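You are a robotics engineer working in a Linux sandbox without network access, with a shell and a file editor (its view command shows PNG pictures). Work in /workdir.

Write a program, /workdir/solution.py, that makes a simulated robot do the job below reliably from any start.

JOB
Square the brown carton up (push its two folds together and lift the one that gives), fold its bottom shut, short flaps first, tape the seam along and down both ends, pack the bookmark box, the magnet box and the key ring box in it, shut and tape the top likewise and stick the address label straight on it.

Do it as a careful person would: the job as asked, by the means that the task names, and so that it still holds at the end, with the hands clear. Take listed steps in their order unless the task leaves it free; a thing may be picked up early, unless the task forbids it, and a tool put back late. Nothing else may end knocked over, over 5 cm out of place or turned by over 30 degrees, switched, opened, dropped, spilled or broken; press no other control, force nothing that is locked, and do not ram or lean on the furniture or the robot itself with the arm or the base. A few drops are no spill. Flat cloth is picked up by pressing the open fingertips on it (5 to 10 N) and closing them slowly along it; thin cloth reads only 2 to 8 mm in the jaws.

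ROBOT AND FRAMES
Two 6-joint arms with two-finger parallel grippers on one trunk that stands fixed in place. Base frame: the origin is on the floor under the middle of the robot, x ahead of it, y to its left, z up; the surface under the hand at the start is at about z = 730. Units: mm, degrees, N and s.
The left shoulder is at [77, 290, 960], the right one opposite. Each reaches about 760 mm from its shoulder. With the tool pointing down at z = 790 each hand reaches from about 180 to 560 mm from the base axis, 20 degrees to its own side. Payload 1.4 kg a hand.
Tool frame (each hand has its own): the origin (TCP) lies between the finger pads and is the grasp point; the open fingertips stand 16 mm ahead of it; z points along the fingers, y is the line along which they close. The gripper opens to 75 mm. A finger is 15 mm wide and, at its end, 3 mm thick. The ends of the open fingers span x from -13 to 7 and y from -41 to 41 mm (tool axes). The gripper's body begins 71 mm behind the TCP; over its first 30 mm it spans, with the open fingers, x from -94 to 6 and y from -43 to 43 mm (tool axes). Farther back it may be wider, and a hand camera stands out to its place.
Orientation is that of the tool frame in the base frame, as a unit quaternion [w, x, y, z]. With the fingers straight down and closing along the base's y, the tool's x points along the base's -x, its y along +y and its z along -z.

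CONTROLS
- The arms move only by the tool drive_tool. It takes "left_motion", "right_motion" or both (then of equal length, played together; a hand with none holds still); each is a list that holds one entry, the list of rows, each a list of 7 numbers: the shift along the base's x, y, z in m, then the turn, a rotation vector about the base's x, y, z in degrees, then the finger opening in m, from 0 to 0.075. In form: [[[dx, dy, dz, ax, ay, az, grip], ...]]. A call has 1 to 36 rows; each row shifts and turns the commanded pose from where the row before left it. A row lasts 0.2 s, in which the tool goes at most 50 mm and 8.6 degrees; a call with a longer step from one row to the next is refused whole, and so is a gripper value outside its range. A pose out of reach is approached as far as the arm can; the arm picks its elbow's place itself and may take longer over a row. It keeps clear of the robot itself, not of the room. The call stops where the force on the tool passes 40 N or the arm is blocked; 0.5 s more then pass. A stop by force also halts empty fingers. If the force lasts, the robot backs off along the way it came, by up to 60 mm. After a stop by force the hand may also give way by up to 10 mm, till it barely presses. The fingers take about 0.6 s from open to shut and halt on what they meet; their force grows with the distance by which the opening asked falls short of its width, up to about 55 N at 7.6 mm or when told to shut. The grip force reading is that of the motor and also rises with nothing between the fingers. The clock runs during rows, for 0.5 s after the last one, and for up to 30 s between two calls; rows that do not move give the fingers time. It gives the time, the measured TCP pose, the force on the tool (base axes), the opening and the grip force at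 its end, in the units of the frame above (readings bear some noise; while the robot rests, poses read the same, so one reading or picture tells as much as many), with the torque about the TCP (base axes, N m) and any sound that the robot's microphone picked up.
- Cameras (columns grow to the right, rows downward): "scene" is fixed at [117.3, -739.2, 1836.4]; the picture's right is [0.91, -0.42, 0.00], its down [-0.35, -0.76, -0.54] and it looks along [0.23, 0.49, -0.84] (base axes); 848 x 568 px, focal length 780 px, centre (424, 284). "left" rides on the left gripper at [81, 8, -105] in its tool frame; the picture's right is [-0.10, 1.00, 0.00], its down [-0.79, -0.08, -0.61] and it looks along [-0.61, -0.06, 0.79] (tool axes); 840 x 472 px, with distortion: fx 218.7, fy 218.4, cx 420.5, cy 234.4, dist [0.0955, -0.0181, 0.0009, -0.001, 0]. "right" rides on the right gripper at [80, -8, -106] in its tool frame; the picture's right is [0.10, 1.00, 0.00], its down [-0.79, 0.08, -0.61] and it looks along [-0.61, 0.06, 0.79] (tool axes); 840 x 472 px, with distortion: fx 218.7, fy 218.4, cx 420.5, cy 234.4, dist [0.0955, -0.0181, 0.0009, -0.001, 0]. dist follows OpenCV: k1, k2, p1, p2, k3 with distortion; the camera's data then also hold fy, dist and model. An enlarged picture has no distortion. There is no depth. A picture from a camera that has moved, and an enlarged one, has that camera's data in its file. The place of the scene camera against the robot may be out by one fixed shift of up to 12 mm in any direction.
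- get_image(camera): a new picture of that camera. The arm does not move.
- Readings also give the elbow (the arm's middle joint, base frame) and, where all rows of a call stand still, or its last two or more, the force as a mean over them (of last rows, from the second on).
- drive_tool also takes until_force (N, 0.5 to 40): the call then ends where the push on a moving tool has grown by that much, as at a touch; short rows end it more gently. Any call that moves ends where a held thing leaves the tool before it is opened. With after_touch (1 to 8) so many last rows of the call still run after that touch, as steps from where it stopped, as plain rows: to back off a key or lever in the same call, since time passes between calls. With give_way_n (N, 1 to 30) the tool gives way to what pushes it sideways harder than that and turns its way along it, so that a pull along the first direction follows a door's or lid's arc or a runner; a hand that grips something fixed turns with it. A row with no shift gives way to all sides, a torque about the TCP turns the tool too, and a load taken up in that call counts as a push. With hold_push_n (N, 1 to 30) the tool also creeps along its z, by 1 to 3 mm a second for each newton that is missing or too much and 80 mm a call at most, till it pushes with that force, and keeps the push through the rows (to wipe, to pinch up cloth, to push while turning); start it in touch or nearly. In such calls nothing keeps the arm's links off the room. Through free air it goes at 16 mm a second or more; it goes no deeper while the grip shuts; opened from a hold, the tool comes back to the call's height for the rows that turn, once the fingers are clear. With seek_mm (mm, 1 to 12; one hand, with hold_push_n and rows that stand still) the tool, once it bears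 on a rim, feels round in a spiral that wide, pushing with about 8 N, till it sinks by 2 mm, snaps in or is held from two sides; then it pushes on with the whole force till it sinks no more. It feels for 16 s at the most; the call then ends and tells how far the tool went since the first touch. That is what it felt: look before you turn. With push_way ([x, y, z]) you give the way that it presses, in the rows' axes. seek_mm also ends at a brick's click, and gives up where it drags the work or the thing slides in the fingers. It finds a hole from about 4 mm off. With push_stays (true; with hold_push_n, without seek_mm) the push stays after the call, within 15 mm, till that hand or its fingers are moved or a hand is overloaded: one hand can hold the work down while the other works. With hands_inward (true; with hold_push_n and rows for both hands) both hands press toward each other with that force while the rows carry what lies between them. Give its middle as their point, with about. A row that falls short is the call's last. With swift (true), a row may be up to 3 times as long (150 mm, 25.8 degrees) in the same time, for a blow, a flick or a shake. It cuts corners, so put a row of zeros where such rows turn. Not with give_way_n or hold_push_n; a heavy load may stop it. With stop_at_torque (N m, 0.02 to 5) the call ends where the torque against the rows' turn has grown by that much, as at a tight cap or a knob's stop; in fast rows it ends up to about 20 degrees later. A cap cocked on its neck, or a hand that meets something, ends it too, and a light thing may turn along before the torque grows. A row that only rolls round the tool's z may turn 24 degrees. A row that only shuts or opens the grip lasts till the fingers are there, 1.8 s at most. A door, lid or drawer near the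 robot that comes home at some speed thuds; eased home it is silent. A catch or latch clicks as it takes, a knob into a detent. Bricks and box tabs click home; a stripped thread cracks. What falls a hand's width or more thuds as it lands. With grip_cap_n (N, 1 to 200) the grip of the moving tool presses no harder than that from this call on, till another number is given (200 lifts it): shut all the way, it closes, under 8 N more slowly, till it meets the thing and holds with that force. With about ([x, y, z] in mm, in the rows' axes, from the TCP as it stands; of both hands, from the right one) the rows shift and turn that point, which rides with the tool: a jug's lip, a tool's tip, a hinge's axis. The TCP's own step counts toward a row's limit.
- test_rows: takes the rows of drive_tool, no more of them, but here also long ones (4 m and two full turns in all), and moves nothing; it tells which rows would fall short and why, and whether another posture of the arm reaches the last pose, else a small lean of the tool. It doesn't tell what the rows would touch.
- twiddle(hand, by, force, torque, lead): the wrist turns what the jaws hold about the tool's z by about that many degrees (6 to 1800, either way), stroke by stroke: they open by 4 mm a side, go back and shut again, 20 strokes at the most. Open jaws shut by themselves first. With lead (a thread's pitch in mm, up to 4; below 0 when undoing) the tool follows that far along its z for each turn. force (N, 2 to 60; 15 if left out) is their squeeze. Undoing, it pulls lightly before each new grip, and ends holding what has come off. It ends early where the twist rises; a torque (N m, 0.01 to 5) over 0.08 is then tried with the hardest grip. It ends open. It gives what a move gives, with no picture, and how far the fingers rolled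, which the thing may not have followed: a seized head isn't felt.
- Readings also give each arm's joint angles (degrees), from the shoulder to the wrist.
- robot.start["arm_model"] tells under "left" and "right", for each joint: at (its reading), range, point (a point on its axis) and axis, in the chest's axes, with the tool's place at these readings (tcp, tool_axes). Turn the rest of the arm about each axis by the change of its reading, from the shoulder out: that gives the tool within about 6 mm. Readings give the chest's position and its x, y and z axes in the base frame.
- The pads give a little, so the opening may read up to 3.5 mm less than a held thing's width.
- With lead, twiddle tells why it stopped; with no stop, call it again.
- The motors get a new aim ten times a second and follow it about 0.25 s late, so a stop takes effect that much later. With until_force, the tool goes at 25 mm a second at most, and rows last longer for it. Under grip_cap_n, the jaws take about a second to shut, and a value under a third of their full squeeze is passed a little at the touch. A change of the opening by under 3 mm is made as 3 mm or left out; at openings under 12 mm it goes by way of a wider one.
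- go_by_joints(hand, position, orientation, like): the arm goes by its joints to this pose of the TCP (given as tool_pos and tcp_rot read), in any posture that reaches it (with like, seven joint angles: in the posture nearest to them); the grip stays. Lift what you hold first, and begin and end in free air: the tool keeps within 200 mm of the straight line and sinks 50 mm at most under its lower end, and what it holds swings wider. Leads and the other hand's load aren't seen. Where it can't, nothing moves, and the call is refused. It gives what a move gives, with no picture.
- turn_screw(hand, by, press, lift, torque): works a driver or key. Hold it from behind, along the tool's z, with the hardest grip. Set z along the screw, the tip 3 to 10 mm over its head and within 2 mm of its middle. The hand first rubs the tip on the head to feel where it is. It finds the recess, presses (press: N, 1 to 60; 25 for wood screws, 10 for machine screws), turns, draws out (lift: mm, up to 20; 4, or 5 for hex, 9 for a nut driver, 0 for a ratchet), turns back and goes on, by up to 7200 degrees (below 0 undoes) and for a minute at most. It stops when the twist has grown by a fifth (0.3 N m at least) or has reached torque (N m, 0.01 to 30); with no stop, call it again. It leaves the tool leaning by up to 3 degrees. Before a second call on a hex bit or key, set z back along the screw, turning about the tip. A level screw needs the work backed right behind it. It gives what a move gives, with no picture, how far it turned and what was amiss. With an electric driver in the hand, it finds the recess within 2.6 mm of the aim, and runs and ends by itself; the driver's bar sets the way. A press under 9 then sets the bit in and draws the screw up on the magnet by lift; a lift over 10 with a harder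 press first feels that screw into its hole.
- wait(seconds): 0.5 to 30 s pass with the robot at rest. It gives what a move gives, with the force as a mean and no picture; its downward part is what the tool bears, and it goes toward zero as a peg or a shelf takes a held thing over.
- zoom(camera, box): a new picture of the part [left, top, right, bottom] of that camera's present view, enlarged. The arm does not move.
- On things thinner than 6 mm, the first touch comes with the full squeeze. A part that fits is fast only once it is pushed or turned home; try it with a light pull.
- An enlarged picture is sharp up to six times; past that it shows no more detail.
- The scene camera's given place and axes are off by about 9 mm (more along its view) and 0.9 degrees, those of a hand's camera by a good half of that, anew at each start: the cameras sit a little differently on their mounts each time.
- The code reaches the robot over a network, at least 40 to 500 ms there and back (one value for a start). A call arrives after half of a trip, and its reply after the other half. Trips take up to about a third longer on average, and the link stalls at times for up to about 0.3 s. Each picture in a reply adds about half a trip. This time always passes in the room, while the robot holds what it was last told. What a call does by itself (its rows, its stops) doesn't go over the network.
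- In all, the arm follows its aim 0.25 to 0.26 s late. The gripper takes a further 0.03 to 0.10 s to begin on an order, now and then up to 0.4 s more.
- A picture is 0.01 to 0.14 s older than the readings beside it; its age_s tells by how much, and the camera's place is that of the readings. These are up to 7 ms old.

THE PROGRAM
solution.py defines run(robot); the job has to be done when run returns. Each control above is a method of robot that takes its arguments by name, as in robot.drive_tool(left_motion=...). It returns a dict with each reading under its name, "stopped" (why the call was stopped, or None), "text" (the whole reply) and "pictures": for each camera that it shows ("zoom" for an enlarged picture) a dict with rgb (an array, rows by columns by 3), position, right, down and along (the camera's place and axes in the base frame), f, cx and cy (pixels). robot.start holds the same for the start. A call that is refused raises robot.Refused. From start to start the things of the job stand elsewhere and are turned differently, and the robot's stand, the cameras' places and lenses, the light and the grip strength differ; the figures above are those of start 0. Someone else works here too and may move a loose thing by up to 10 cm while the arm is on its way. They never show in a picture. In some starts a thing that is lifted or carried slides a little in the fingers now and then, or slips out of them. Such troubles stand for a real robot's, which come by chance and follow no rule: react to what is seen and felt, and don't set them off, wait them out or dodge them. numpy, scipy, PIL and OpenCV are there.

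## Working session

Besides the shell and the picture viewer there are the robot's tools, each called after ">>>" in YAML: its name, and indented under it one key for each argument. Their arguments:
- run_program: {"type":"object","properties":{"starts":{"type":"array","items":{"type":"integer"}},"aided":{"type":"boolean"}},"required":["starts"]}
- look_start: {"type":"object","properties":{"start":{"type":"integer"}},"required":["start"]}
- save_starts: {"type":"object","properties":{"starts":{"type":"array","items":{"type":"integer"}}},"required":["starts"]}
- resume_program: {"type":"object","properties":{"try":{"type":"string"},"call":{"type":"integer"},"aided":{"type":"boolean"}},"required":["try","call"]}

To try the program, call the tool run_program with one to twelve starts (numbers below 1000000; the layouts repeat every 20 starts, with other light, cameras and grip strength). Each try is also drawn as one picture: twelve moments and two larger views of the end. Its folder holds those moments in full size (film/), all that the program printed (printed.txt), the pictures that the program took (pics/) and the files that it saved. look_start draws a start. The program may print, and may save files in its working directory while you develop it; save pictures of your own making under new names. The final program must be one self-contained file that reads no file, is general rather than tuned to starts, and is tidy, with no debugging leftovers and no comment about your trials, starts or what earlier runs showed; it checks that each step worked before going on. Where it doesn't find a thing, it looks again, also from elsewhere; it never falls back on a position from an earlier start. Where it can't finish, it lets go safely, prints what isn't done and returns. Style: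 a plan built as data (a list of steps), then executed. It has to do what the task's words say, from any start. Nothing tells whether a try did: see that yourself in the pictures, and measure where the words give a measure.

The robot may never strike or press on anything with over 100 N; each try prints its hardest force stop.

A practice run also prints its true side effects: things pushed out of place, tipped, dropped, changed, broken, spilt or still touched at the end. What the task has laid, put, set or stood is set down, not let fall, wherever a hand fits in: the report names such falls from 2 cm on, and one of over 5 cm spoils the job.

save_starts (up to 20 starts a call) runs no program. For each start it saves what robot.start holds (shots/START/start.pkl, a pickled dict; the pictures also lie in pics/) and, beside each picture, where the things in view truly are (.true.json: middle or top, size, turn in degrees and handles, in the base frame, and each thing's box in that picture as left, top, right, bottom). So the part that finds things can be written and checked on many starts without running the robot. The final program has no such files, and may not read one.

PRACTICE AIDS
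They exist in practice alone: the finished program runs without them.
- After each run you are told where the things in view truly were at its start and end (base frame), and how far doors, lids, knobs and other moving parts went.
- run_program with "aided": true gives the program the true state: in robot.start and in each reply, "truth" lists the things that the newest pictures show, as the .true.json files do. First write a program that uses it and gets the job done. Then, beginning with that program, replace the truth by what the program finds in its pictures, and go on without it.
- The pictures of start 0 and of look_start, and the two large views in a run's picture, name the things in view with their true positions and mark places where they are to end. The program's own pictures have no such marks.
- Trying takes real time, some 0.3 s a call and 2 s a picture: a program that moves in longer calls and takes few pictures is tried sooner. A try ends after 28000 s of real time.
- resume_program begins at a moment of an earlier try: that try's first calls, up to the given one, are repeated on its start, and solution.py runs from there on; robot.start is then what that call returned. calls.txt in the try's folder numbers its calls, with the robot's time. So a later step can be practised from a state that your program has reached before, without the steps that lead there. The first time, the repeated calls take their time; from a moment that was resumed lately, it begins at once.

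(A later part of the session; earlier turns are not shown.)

```bash
cd /workdir/dev; python3 - <<'EOF'
from ed import sub
# cargo
sub('b','''def balls(hand, links, grip, held=None):
    """The bulk of an arm, as rows of x, y, z and radius."""
    finger = FINGER + (0, grip / 2, 0, 0)
    tool = [finger, finger * (1, -1, 1, 1), GRIPPER, [[84, 8 * SIDE[hand], -110, 22]]]
    tool = np.vstack(tool if held is None else tool + [held])
''','''def balls(hand, links, grip, cargo=None):
    """The bulk of an arm, as rows of x, y, z and radius."""
    finger = FINGER + (0, grip / 2, 0, 0)
    tool = [finger, finger * (1, -1, 1, 1), GRIPPER, [[84, 8 * SIDE[hand], -110, 22]]]
    tool = np.vstack(tool if cargo is None else tool + [cargo.bulk])
''')
sub('b','        self.held = self.load = None\n','        self.cargo = None  # what it holds, in the tool frame\n')
sub('b','grip, self.held)','grip, self.cargo)')
sub('b','''        if self.load is not None:
            weight, point = self.load
            torque += joint_torques(links, aim.tcp + aim.rotation @ point, weight * UP)
''','''        if self.cargo is not None:
            torque += joint_torques(links, self.cargo.carried(aim).at(*self.cargo.balance), self.cargo.weight * UP)
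''')
sub('b','floor=-math.inf, held=None):','floor=-math.inf):')
sub('b','''        A moment is a dict of aims by hand and, under "by", the blocks that the fingertips work on.
        To those and to the table, the fingers may come the nearer the nearer their tips are.''',
'''        A moment is a dict of aims by hand. Under "at" it may have a thing that the fingertips work on:
        to that and to the table, the fingers may come the nearer the nearer their tips are. Under
        "cargo" it may have what the hands hold, by hand.''')
sub('b','''stacked(table + moment.get("by", [])), []''','''stacked(table + (moment["at"].blocks() if "at" in moment else [])), []''')
sub('b','(held or {}).get(hand))','moment.get("cargo", {}).get(hand))')
sub('b','''                close = (gaps(own[:, :3], worked).min(0) - own[:, 3]) * np.maximum(1, 90 / np.maximum(depth, 1))
                least = min(least, close[depth > 26].min(), (gaps''','''                depth[TOOL_BALLS:len(own) - ARM_BALLS] = 0
                close = (gaps(own[:, :3], worked).min(0) - own[:, 3]) * np.maximum(1, 90 / np.maximum(depth, 1))
                least = min(least, close[depth > 26].min(), (gaps''')
sub('b','REACH_PER_DEGREE = vec','TOOL_BALLS, ARM_BALLS = 2 * len(FINGER) + len(GRIPPER) + 1, 16\nREACH_PER_DEGREE = vec')
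sub('b','if arm.load is None and','if arm.cargo is None and')
sub('c','rig[h].gap(), rig[h].held)','rig[h].gap())')
sub('c','''gap, held)
                          for h, (q, gap, held) in self.stance.items()])''','''gap) for h, (q, gap) in self.stance.items()])''')
sub('d','''    spacing = 12

    @property
    def yaw''','''    spacing, weight, balance = 12, 0.0, (0, 0, 0)

    @property
    def yaw''')
sub('d','''    def varied(self, name, amount):
        if name in ("x", "y", "z"):''','''    def seen_from(self, aim):
        """The thing in the frame of a tool."""
        return replace(self, centre=(self.centre - aim.tcp) @ aim.rotation, rotation=aim.rotation.T @ self.rotation)

    def carried(self, aim):
        """A thing given in the frame of a tool, in the base frame."""
        return replace(self, centre=aim.tcp + aim.rotation @ self.centre, rotation=aim.rotation @ self.rotation)

    def aim_for(self, target, grip=0.0):
        """For a thing given in the frame of a tool: the aim that brings it to the target's pose."""
        rotation = target.rotation @ self.rotation.T
        return Aim(target.centre - rotation @ self.centre, rotation, grip)

    @cached_property
    def outline(self):
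        """Points along all of its edges."""
        points = [np.linspace(a, b, 2 + int(norm(b - a) / 30)) for a, b in self.edges()]
        return np.vstack(points) @ self.rotation.T + self.centre

    @cached_property
    def bulk(self):
        return np.column_stack([self.outline, np.full(len(self.outline), 3)])

    def varied(self, name, amount):
        if name in ("x", "y", "z"):''')
sub('d','''    spacing = 9

    def parts(self):
        roll''','''    spacing, weight, balance = 9, 4.6, (20, -10, 0)

    @cached_property
    def bulk(self):
        return np.column_stack([GUN_BALLS[:, :3] @ self.rotation.T + self.centre, GUN_BALLS[:, 3]])

    def parts(self):
        roll''')
sub('d','''    size: tuple = ()
''','''    size: tuple = ()
    weight = 0.7
''')
sub('d','''@dataclass(frozen=True)
class Feeder(Thing):
    """The label feeder. Its origin is the middle of the label, which sticks out toward -x."""
    loaded: bool = True

    def parts(self):
        return [spanning((-30, -60, -75), (84, 60, -3))]

    def edges(self):
        return rectangle(0, 0, *LABEL_HALF, 0)
''','''@dataclass(frozen=True)
class Label(Thing):
    def edges(self):
        return rectangle(0, 0, *LABEL_HALF, 0)


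@dataclass(frozen=True)
class Feeder(Label):
    """The label feeder. Its origin is the middle of the label, which sticks out toward -x."""

    def parts(self):
        return [spanning((-30, -60, -75), (84, 60, -3)), spanning((-57, -38, -3), (-30, 38, 0))]
''')
sub('d','''vec(-80 * s - 1.7, 80 * c, 0)''','''vec(-80 * s - 1.7, 80 * c, 0)''')
sub('d','''    def turned_about(self):''','''    def left_fold(self):
        """Of the lying carton: the middle of the fold on its left that lies on the table."""
        return at_height(self.at(0, 110 + 80 * cos_sin(self.shear)[0], 0), TABLE_Z)

    def sheared(self, shear):
        """The lying carton at another shear, with its lower wall where it is."""
        other = replace(self, shear=shear).resting()
        return replace(other, centre=other.centre + self.left_fold() - other.left_fold())

    def turned_about(self):''')
sub('e','''Carton(vec(400, -240, 0) if near is None else near.centre, rz(0 if near is None else near.yaw) @ ry(-90), 2.0).resting()
    return locate(carton, views, others, {"x": 170, "y": 190, "yaw": 50} if near is None else {"x": 42, "y": 42, "yaw": 12})''',
'''Carton(vec(400, -240, 0), ry(-90), 3.0).resting()
    return locate(carton, views, others, {"x": 170, "y": 190, "yaw": 50})''')
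sub('e','def find_flat_carton(views, others, near=None):','def find_flat_carton(views, others):')
sub('e','"yaw": 8}) if cover','"yaw": 12}) if cover')
EOF
cd ../fin; cat > f_job.py <<'EOF'


# ---------------------------------------------------------------- the job's state, and looking at it

CARTON, GUN, FEEDER = "carton", "tape gun", "label feeder"
PARK = {hand: Aim(vec(200, 500 * SIDE[hand], 1040), leaning(50 * SIDE[hand], 20), 75.0) for hand in HANDS}
CLEAR_SIGHT = ry(-9)[:, 2]  # in the tool frame: the middle of what the camera sees past the fingers
GOOD_MATCH = 0.62


class Moved(Trouble):
    """A thing is not where the step was planned for."""


def nearest_first(*offsets):
    """All combinations of the offsets, those from the start of each list first."""
    ranks = sorted(itertools.product(*(range(len(values)) for values in offsets)), key=norm)
    return [tuple(values[k] for values, k in zip(offsets, rank)) for rank in ranks]


def both_ways(step, count):
    return [0] + [sign * step * k for k in range(1, count + 1) for sign in (1, -1)]


def displacement(a, b):
    return float(np.linalg.norm(a.outline - replace(a, centre=b.centre, rotation=b.rotation).outline, axis=1).max())


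def choose(options, score, what, enough=25, least=2):
    option, margin = best(options, score, enough)
    if margin < least:
        raise Trouble(f"there is no room to {what}")
    return option


class Job:
    """What is known of the room, and the means to look at it."""

    def __init__(self, robot):
        self.rig = Rig(robot)
        self.things = self.rig.things
        self.things.update(unknown=Unknown(vec(0, 0, 0), np.eye(3)), table=Table(vec(100, 330, TABLE_Z), np.eye(3)))
        self.tints = self.gun_home = None

    @property
    def carton(self):
        return self.things[CARTON]

    @carton.setter
    def carton(self, carton):
        self.things[CARTON] = carton

    def space(self, thing, *without, overhang=15):
        """How far a thing would be from all others, and from hanging too far over the table's edge."""
        foot = thing.outline[thing.outline[:, 2] < thing.outline[:, 2].min() + 12]
        return min(gaps(thing.outline, self.rig.solids("table", *without)).min(),
                   overhang + 20 - self.things["table"].overhang(foot))

    def park(self, *hands):
        away = {hand: PARK[hand] for hand in hands if norm(self.rig[hand].aim.tcp - PARK[hand].tcp) > 20}
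        self.rig.travel(away)

    def take(self, hand, name):
        self.rig[hand].cargo = self.things.pop(name).seen_from(self.rig[hand].here())

    def view_from(self, hand, eye, target):
        """Takes the camera to about the eye, with the target in plain sight."""
        arm, solids, other = self.rig[hand], self.rig.solids(), self.rig[OTHER[hand]].bulk()

        def aims():
            for *shift, roll in nearest_first((0, -50, 50, -100, -160), both_ways(65, 2), (0, -50, 50, 100), both_ways(30, 3)):
                rotation = axes(target - eye - shift, SHOULDER[hand] - eye - 150 * UP) @ rz(roll) @ ry(9)
                yield Aim(eye + shift - rotation @ arm.model.mount_at, rotation, 75.0 if arm.cargo is None else 0.0)

        def score(aim, floor):
            q, margin = arm.solve(aim)
            return 3 * margin if 3 * margin <= max(floor, 0) else min(3 * margin, self.rig.clearance(hand, q, 75, solids, other))

        self.rig.travel({hand: choose(aims(), score, f"look with the {hand} hand", least=8)})
        return View(self.rig, hand)

    def screens(self, name):
        """What may hide a thing from the cameras."""
        held = [arm.cargo.carried(arm.here()) for arm in self.rig.arms.values() if arm.cargo is not None]
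        standing = [thing for other, thing in self.things.items() if other not in (name, "unknown", "table")]
        return ROBOT_BODY + [part for thing in standing + held for part in thing.blocks()]

    def search(self, name, views, free=()):
        """Looks for a thing in all that the views show, or widely round its last place."""
        others, last = self.screens(name), self.things.get(name)
        if name == CARTON:
            return (find_flat_carton(views, others) if last is None
                    else locate(last, views, others, {"x": 112, "y": 112, "yaw": 30}, free))
        near = None if last is None else last.centre
        if name in BOXES:
            return find_box(name, views, self.tints, others, near)
        return (find_gun if name == GUN else find_feeder)(views, self.tints, others, near)

    def accept(self, name, fit):
        """Notes a fit if it is good, and tells whether it was."""
        good = fit.match > GOOD_MATCH and fit.seen > 250
        if good:
            thing = fit.thing
            if name in BOXES and name in self.things:
                thing = thing.placed(thing.centre, wrap(thing.yaw, self.things[name].yaw, 180))
            self.things[name] = thing
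        return good

    def find(self, name, hand, free=(), spans=None):
        """Goes and looks at a thing, from more and more places until it is found."""
        views = []
        for turn, out, height in ((0, 170, 300), (-50, 200, 280), (50, 200, 280), (0, 60, 350)):
            target = self.things[name].centre
            away = rz(turn) @ unit(at_height(SHOULDER[hand] - target, 0))
            views.append(self.view_from(hand, target + out * away + height * UP, target))
            close = locate(self.things[name], views, self.screens(name), {**NEARBY, **(spans or {})}, free)
            if self.accept(name, close) or self.accept(name, self.search(name, views, free)):
                return
        raise Trouble(f"the {name} can't be found")

    def glance(self, name, hands, free=(), spans=None):
        """Looks at a thing from where the hands are. Tells whether it was seen near its last place."""
        views = [View(self.rig, hand) for hand in hands]
        return self.accept(name, locate(self.things[name], views, self.screens(name), {**NEARBY, **(spans or {})}, free))

    def approach(self, name, goals, free=()):
        """Brings the hands up to a thing and makes sure that it still lies there."""
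        goals = {hand: goals[hand] for hand in HANDS if hand in goals}
        before = self.things[name]
        self.rig.travel(goals)
        if not self.glance(name, goals, free):
            self.find(name, next(iter(goals)), free)
            if displacement(before, self.things[name]) < 18:
                self.rig.travel(goals)
        if displacement(before, self.things[name]) >= 18:
            raise Moved(f"the {name} has moved")


CALIBRATION_JOINTS = {
    LEFT: ((43, 43, 50, 55, 123, 38), (29, 35, 70, 34, 52, -52), (19, 31, 102, -16, 20, -9),
           (50, 19, 155, -75, 110, 84), (39, 35, 62, 70, 82, -76), (-57, 13, 134, 72, 27, 3),
           (20, 39, 60, 75, 67, 58), (94, 1, 152, -72, 158, -85), (15, -73, 146, 35, 65, 62)),
    RIGHT: ((36, 42, 71, 76, 156, 94), (-35, 14, 153, -53, 30, 42), (-21, 35, 83, 66, 47, 43),
            (36, 39, 75, 78, 122, -21), (-18, 7, 115, 14, 38, -100), (32, 4, 155, -73, 121, 33),
            (57, 6, 151, -42, 158, -110), (37, 48, 45, 58, 111, 38), (32, -54, 165, -9, 123, 44))}
# Eyes and targets: a first round over the table, and a second for what that missed.
SURVEYS = ({LEFT: (((290, 230, 1090), (340, 170, 730)), ((420, 120, 1100), (580, 80, 760)), ((300, 60, 1090), (330, -30, 730))),
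            RIGHT: (((300, -200, 1100), (360, -170, 730)), ((420, -300, 1100), (560, -250, 740)),
                    ((380, -500, 1090), (520, -560, 750)), ((260, -480, 1090), (300, -570, 730)))},
           {LEFT: (((260, 60, 1060), (220, 90, 730)), ((400, 280, 1080), (560, 120, 760)), ((380, -20, 1100), (480, -60, 730))),
            RIGHT: (((260, -330, 1080), (260, -280, 730)), ((380, -120, 1100), (500, -40, 730)), ((330, -640, 1060), (440, -620, 750)))})


def look_round(job, sights, hand):
    views = [job.view_from(hand, vec(*eye), vec(*target)) for eye, target in sights[hand]]
    job.park(hand)
    return views


def survey(job):
    """Calibrates the arms on the table and the leaflet, and finds all things of the job."""
    rig, views, overview = job.rig, [], []
    job.park(*HANDS)
    for hand in HANDS:
        for joints in CALIBRATION_JOINTS[hand]:
            rig.travel({hand: Aim(*forward(hand, vec(*joints)), 75.0)})
            views.append(View(rig, hand))
        overview += look_round(job, SURVEYS[0], hand)
    views += overview
    leaflet = find_leaflet(views[::2], calibrate(rig, views))
    if leaflet.match < GOOD_MATCH:
        raise Trouble("the leaflet can't be made out")
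    job.things["leaflet"], job.tints = leaflet.thing, table_tints(views)
    missing = [FEEDER, *BOXES, GUN, CARTON]
    for sights in (*SURVEYS[1:], None):
        missing = [name for name in missing if not job.accept(name, job.search(name, overview))]
        if missing and sights is None:
            raise Trouble(f"the {' and the '.join(missing)} can't be found")
        if missing:
            overview += [view for hand in HANDS for view in look_round(job, sights, hand)]
    table = find_table(views, job.screens("table"))
    if table.match < GOOD_MATCH:
        raise Trouble("the table's edges can't be made out")
    job.things["table"] = level(rig, table.thing, views)
    for name in ("leaflet", FEEDER, *BOXES, GUN, CARTON):
        job.things[name] = refine(job.things[name], views, job.screens(name), ("x", "y", "yaw"), (4, 3, 2, 2)).thing
    del job.things["unknown"]
EOF
cat > g_clear.py <<'EOF'


# ---------------------------------------------------------------- picking things up and making room

WORK_EDGE = 70  # the carton is worked on to the right of this y
GRASP_Z = TABLE_Z + 22


def box_grasps(box, offsets=(0, 15, -15)):
    """Ways to take a box across its width, as the box in the tool's frame; the plainest come first."""
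    for tilt, lean, offset, flip in nearest_first((0, 10, -10, 20, -20, 30, -30, 40, -40), (0,) * 3 + (12, -12, 24, -24), offsets, (0, 180)):
        yield tilt, lean, offset, flip


def box_aim(box, grasp, leaning_by=True):
    """The open hand round a box."""
    tilt, lean, offset, flip = grasp
    lean *= leaning_by
    width = box.size[1] * cos_sin(lean)[0] + box.size[2] * abs(cos_sin(lean)[1])
    height = GRASP_Z - 0.12 * abs(tilt) + 0.3 * abs(lean)
    return Aim(at_height(box.at(offset, 0, 0), height), box.rotation @ rx(lean) @ leaning(flip, tilt), min(75.0, width + 20))


def box_moments(box, grasp, leaning_by=True):
    aim = box_aim(box, grasp, leaning_by)
    return [{hand: aim for hand in ()}, aim, aim.up(60)][1:]


def pick_box(job, hand, name, grasp):
    rig = job.rig
    job.approach(name, {hand: box_aim(job.things[name], grasp).up(60).gripping(75.0)})
    box = job.things[name]
    aim = box_aim(box, grasp)
    rig.move({hand: aim.up(38)})
    rig.settle(hand)
    if rig.move({hand: aim}, speed=5, touch=7):
        rig.move({hand: aim.up(60)})
        job.find(name, hand)
        raise Trouble(f"the fingers met something beside the {name}")
    rig.settle(hand)
    rig.grip([hand], 0.0, 14)
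    if abs(rig[hand].gap() - box.size[1] + 2) > 5:
        rig.grip([hand], aim.grip)
        rig.move({hand: aim.up(60)})
        raise Trouble(f"the {name} is not between the fingers")
    del job.things[name]
    rig[hand].cargo = box.seen_from(box_aim(box, grasp, False))
    rig.move({hand: rig[hand].aim.up(55)}, speed=12)


def set_down(job, hand, name, target, opening):
    """Lowers what the hand holds onto the target's place and lets go of it."""
    rig, arm = job.rig, job.rig[hand]
    aim = arm.cargo.aim_for(target)
    rig.move({hand: aim.up(14)}, speed=12)
    rig.settle(hand)
    rig.move({hand: aim.up(-1)}, speed=4)
    job.things[name], arm.cargo = target, None
    rig.grip([hand], opening)


def move_box(job, hand, name, target, grasp):
    rig = job.rig
    job.park(OTHER[hand])
    pick_box(job, hand, name, grasp)
    there = box_aim(target, grasp, False)
    rig.travel({hand: there.up(55).gripping(0.0)}, speed=30)
    set_down(job, hand, name, target, there.grip)
    rig.move({hand: there.up(60)}, {hand: there.up(60).gripping(75.0)})
    if not job.glance(name, [hand]):
        job.find(name, hand)


def best_move(job, hand, name, targets, enough=12):
    """The first of the targets that a box can be moved to with ease: the target and grasp, and the margin."""
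    rig, box = job.rig, job.things[name]

    def ease(box, grasp, floor, leaning_by=True):
        return rig.ease([{hand: aim} for aim in box_moments(box, grasp, leaning_by)], [name], floor)

    grasps = ((grasp, ease(box, grasp, 2) - 0.1 * abs(grasp[1])) for grasp in dict.fromkeys(box_grasps(box)))
    grasps = list(itertools.islice(((grasp, margin) for grasp, margin in grasps if margin > 2), 40))
    options = ((target, grasp, margin) for target in targets for grasp, margin in grasps)
    option, margin = best(options, lambda o, floor: o[2] if o[2] <= floor else min(o[2], ease(o[0], o[1], floor, False)),
                          min([enough] + [max((margin for _, margin in grasps), default=0)]))
    return option and option[:2], margin


def box_places(job, name):
    """Free places for a box left of the work, the most out of the way first."""
    box, table = job.things[name], job.things["table"]
    solids, places = job.rig.solids("table", name), []
    for x, y, yaw in itertools.product(range(30, 400, 15), range(20, 220, 12), (0, 90, 30, -30)):
        place = box.placed(table.at(x, -y, 0), yaw)
        jaws = np.array([place.at(k, side * (box.size[1] / 2 + 14), 0) for k in (-15, 15) for side in (1, -1)])
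        if (place.outline[:, 1].min() > WORK_EDGE + 8 and table.overhang(place.outline) < 12 and place.centre[0] > 200
                and gaps(place.outline, solids).min() > 19 and gaps(jaws, solids).min() > 10):
            places.append((y + 0.15 * x + 0.2 * abs(yaw), place))
    places = [place for _, place in sorted(places, key=lambda entry: entry[0])][:60]
    return [place.placed(place.centre, place.yaw + flip) for place in places for flip in (0, 180)]


def staging(job, names):
    """Moves that get these boxes out of the way one after the other, or None."""
    before, moves = dict(job.things), []
    for name in names:
        move, margin = best_move(job, LEFT, name, box_places(job, name))
        if margin < 2:
            break
        moves.append((name, *move))
        job.things[name] = move[0]
    job.things.update(before)
    return moves if len(moves) == len(names) else None


def clear_boxes(job):
    """Sets the boxes that lie in the way of the carton aside, to the left."""
    def in_the_way():
        return {name for name in BOXES if job.things[name].outline[:, 1].min() < WORK_EDGE - 5}

    for _ in BOXES:
        orders = (order for count in range(1, 4) for order in itertools.permutations(BOXES, count) if in_the_way() <= set(order))
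        if not in_the_way():
            return
        moves = next(filter(None, (staging(job, order) for order in orders)), None)
        if moves is None:
            raise Trouble("there is no room to set the boxes aside")
        move_box(job, LEFT, *moves[0])


# -- the tape gun

def gun_aim(gun, along, tool):
    return Aim(gun.at(along, -17, 0), gun.rotation @ tool, 60.0)


def carrying_grasp(gun, tilt=0):
    return gun_aim(gun, -60, leaning(0, tilt))


def working_grasp(gun, tilt=18):
    return gun_aim(gun, -38, leaning(0, tilt, 180))


def gun_moments(aim):
    return [{RIGHT: aim}, {RIGHT: aim.up(90)}]


def pick_gun(job, grasp):
    rig = job.rig
    job.find(GUN, RIGHT)
    job.approach(GUN, {RIGHT: grasp(job.things[GUN]).up(90).gripping(75.0)})
    aim = grasp(job.things[GUN])
    rig.move({RIGHT: aim.up(45)})
    rig.settle(RIGHT)
    if rig.move({RIGHT: aim}, speed=5, touch=7):
        rig.move({RIGHT: aim.up(90)})
        raise Trouble("the fingers met something beside the tape gun's handle")
    rig.settle(RIGHT)
    rig.grip([RIGHT], 0.0)
    if not 17 < rig[RIGHT].gap() < 26:
        rig.grip([RIGHT], aim.grip)
        rig.move({RIGHT: aim.up(90)})
        raise Trouble("the tape gun's handle is not between the fingers")
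    job.take(RIGHT, GUN)


def shift_gun(job, target):
    """Carries the gun, just off the table, to another place."""
    rig, gun = job.rig, job.things[GUN]
    tilt = choose((0, 10, 20, 30, -10), lambda tilt, floor: rig.ease(
        [moment for place in (gun, target) for moment in gun_moments(carrying_grasp(place, tilt))], [GUN], floor),
        "move the tape gun", enough=15)
    pick_gun(job, lambda place: carrying_grasp(place, tilt))
    cargo, lifted = rig[RIGHT].cargo, rig[RIGHT].aim.up(18)
    job.gun_home = job.gun_home or cargo.carried(rig[RIGHT].here())
    rig.move({RIGHT: lifted}, {RIGHT: cargo.aim_for(target).up(18)}, speed=10, turn=4)
    set_down(job, RIGHT, GUN, target, 60.0)
    rig.move({RIGHT: rig[RIGHT].aim.up(90)})
    job.find(GUN, RIGHT)
    if displacement(job.things[GUN], target) > 25:
        raise Trouble("the tape gun is not where it was to be set down")


def ready_gun(job):
    """Lays the gun out of the carton's way, turned so that it can be taken for taping."""
    gun = job.things[GUN]

    def score(place, floor):
        moments = gun_moments(carrying_grasp(place, 10)) + gun_moments(working_grasp(place))
        return min(job.rig.ease(moments, [GUN], floor), job.space(place, GUN, overhang=70),
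                   GUN_EDGE + 25 - place.outline[:, 1].max())

    spots = itertools.product(range(280, 480, 20), range(-700, -520, 20), (35, 45, 55))
    places = sorted((gun.placed(vec(x, y, 0), yaw) for x, y, yaw in spots), key=lambda place: displacement(gun, place))
    job.park(LEFT)
    shift_gun(job, choose(places, score, "lay the tape gun ready"))


GUN_EDGE = -520  # the gun waits to the right of this y


def return_gun(job):
    job.park(LEFT)
    shift_gun(job, job.things[GUN].placed(job.gun_home.centre, job.gun_home.yaw))
EOF
```

```text
(no output)
```

```bash
cd /workdir/fin; cat > z_plan.py <<'EOF'


# ---------------------------------------------------------------- the plan

Step = namedtuple("Step", "words action arguments", defaults=((),))
PLAN = [
    Step("find the things", survey),
]
TRIES = 4


def back_off(job):
    """Lets go of the carton and takes the hands away from it."""
    rig = job.rig
    for hand in HANDS:
        arm = rig[hand]
        if arm.cargo is not None or norm(arm.aim.tcp - PARK[hand].tcp) < 20:
            continue
        here = arm.here().gripping(max(arm.gap(), min(arm.gap() + 25, 75.0) * (arm.read("finger_force") > 4)))
        ways = [[here, here.back(back), here.back(back).up(up)] for back in (50, 25, 0) for up in (50, 20, 0)]
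        way, margin = best(ways, lambda aims, floor: min(arm.solve(aim)[1] for aim in aims[1:]), 0)
        try:
            rig.move(*({hand: aim} for aim in way), speed=12, loose=True)
        except Trouble as trouble:
            print(f"Backing off: {trouble}.")


def attempt(job, step):
    """Tries a step a few times, and tells whether it was done."""
    for _ in range(TRIES):
        try:
            step.action(job, *step.arguments)
            return True
        except (Trouble, job.rig.robot.Refused) as trouble:
            print(f"Trying to {step.words}: {trouble}.")
            if not isinstance(trouble, Moved):
                back_off(job)
    return False


def run(robot):
    job = Job(robot)
    for number, step in enumerate(PLAN):
        if not attempt(job, step):
            print("Not done: " + "; ".join(step.words for step in PLAN[number:]) + ".")
            return
    print("The carton is packed, taped shut and labelled.")
EOF
cd ../dev; cat >> hook.py <<'EOF'
_accept = Job.accept
def truth_error(name, thing, T):
    try:
        if name == CARTON:
            W = np.array([T[n + ' wall']['centre'] for n in ('left', 'right', 'back') if n + ' wall' in T], float)
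            M = np.array([thing.at(*thing.wall(s)[0]) for s in SIDES]); E = M[cdist(W, M).argmin(1)] - W
            return f'err{E.mean(0).round().astype(int).tolist()}~{np.abs(E - E.mean(0)).max():.0f} sh{thing.shear:.0f} fl{np.round(thing.flaps).astype(int).tolist()}'
        t = T[{GUN: 'teal tape gun', FEEDER: 'address label'}.get(name, name)]
        return f'err{(thing.centre - t["centre"]).round().astype(int).tolist()} {wrap(thing.yaw - t["yaw"], 0, 90):.1f}'
    except Exception as e: return '?'
def _acc(self, name, fit):
    ok = _accept(self, name, fit); t = fit.thing
    log(f'  see {name.split()[0]} p{SPY[0].pics} m{fit.match:.2f}/{fit.seen} {t.centre.round().astype(int).tolist()} y{t.yaw:.0f} {truth_error(name, t, SPY[0].truth)}'.replace(', ', ','), '' if ok else 'REJECTED')
    if not globals().get('DRY'): dump(dict(name=name, fit=fit, things=self.things, pics=SPY[0].pics, models={h: self.rig[h].model for h in HANDS}), f'fit{SPY[0].pics:03d}.pkl') if SPY[0].pics > 25 or RESUME else None
    return ok
Job.accept = _acc
RESUME = globals().get('RESUME'); STOP = globals().get('STOP', 999); TRIES = globals().get('DEV_TRIES', TRIES)
def print(*a): builtins.print(*a); log('PRINT', *a)
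_attempt, _run, _Job = attempt, run, Job
def attempt(job, step):
    k = [id(s) for s in PLAN].index(id(step)); first = RESUME[0] if RESUME else 0
    if k < first or k > STOP: return True
    t = time.process_time(); log(f'== {k} {step.words}')
    try: ok = _attempt(job, step)
    except Exception: log(traceback.format_exc()[-900:]); raise
    log(f'== {k} {"done" if ok else "FAILED"} call {SPY[0].n + (RESUME[2] if RESUME else 0)} cpu {time.process_time() - t:.0f}')
    if ok: dump(job, f'state{k + 1:02d}_{SPY[0].n + (RESUME[2] if RESUME else 0)}.pkl')
    return ok
def run(robot):
    global Job
    robot = spy(robot)
    if RESUME:
        job = undump(zlib.decompress(base64.b64decode(RESUME[1]))); RIG[:] = [job.rig]; Job = lambda robot: job
        if globals().get('PATCH'): PATCH(job)
    _run(robot)
EOF
cat > bld <<'EOF'
#!/usr/bin/env python3
"""bld final | bld [from=RUN:STEP] [stop=STEP] [tries=N] [dev files]"""
import sys,glob,zlib,base64,os,py_compile
src=''.join(open(f).read() for f in sorted(glob.glob('/workdir/fin/[a-z]_*.py'))); o=dict(a.split('=') for a in sys.argv[1:] if '=' in a)
if sys.argv[1:]!=['final']:
    src+='\n\n'
    if 'from' in o:
        r,k=o['from'].split(':'); d=glob.glob(f'/workdir/runs/{r}' if '_' in r else f'/workdir/runs/{r}*')[0]; f=glob.glob(f'{d}/state{int(k):02d}_*.pkl')[0]; call=int(f[:-4].split('_')[-1])
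        src+=f'RESUME=({int(k)},{base64.b64encode(zlib.compress(open(f,"rb").read()))!r},{call})\n'; print('resume',os.path.basename(d),call)
    if 'stop' in o: src+=f'STOP={o["stop"]}\n'
    if 'tries' in o: src+=f'DEV_TRIES={o["tries"]}\n'
    for f in ['hook.py']+[a for a in sys.argv[1:] if '=' not in a]: src+=open('/workdir/dev/'+f).read()
open('/workdir/solution.py','w').write(src); py_compile.compile('/workdir/solution.py',doraise=True)
EOF
python3 - <<'EOF'
from ed import sub
s=open('/workdir/fin/g_clear.py').read()
a=s.index('def box_grasps'); b=s.index('def pick_box')
s=s[:a]+'''Grasp = namedtuple("Grasp", "tilt offset flip lean")
Grasp.__doc__ = "How a box is taken across its width: the tool's tilt and place along it, its heading, its lean across it."
BOX_GRASPS = [Grasp(*values, lean) for lean in (0, 12, -12) for values in nearest_first(both_ways(10, 4), (0, 15, -15), (0, 180))]


def box_aim(box, grasp):
    """The open hand round a box."""
    height = GRASP_Z - 0.1 * abs(grasp.tilt) + 0.45 * abs(grasp.lean)
    rotation = box.rotation @ rx(grasp.lean) @ leaning(grasp.flip, grasp.tilt)
    return Aim(at_height(box.at(grasp.offset, 0, 0), height), rotation, min(75.0, box.size[1] + 18 + 0.5 * abs(grasp.lean)))


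def grasp_ease(job, hand, name, box, grasp, floor):
    aim = box_aim(box, grasp)
    return job.rig.ease([{hand: aim}, {hand: aim.up(60)}], [name], floor)


'''+s[b:]
s=s.replace('box.seen_from(box_aim(box, grasp, False))','box.seen_from(box_aim(box, grasp._replace(lean=0)).up(0.45 * abs(grasp.lean)))').replace('box_aim(target, grasp, False)','box_aim(target, grasp._replace(lean=0))')
a=s.index('    rig, box = job.rig, job.things[name]\n\n    def ease'); b=s.index('def box_places')
s=s[:a]+'''    grasps = ((grasp, grasp_ease(job, hand, name, job.things[name], grasp, 2)) for grasp in BOX_GRASPS)
    grasps = list(itertools.islice(((grasp, margin) for grasp, margin in grasps if margin > 2), 30))

    def score(option, floor):
        target, (grasp, margin) = option
        return margin if margin <= floor else min(margin, grasp_ease(job, hand, name, target, grasp._replace(lean=0), floor))

    option, margin = best(itertools.product(targets, grasps), score, min(enough, max([0] + [m for _, m in grasps])))
    return option and (option[0], option[1][0]), margin


'''+s[b:]
s=s.replace('''GUN_EDGE = -520  # the gun waits to the right of this y


''','').replace('GRASP_Z = TABLE_Z + 22\n\n\n','GUN_EDGE = -520  # the tape gun waits to the right of this y\nGRASP_Z = TABLE_Z + 22\n')
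open('/workdir/fin/g_clear.py','w').write(s)
EOF
./bld && ./dry2 3; tail -5 /tmp/dry/log.txt | cut -c1-200
```

```text
Trying to find the things: the cameras see too little to calibrate the arms.
Trying to find the things: the cameras see too little to calibrate the arms.
Trying to find the things: the cameras see too little to calibrate the arms.
Trying to find the things: the cameras see too little to calibrate the arms.
Not done: find the things.
dry ok 1756 rows 67 s
#208 view_from:1465/t R[317,-545,976] F[0,0,0] g75 
#210 park:1447/t R[202,-502,1024] F[0,0,0] g75 
PRINT Trying to find the things: the cameras see too little to calibrate the arms.
== 0 FAILED call 210 cpu 76
PRINT Not done: find the things.
```

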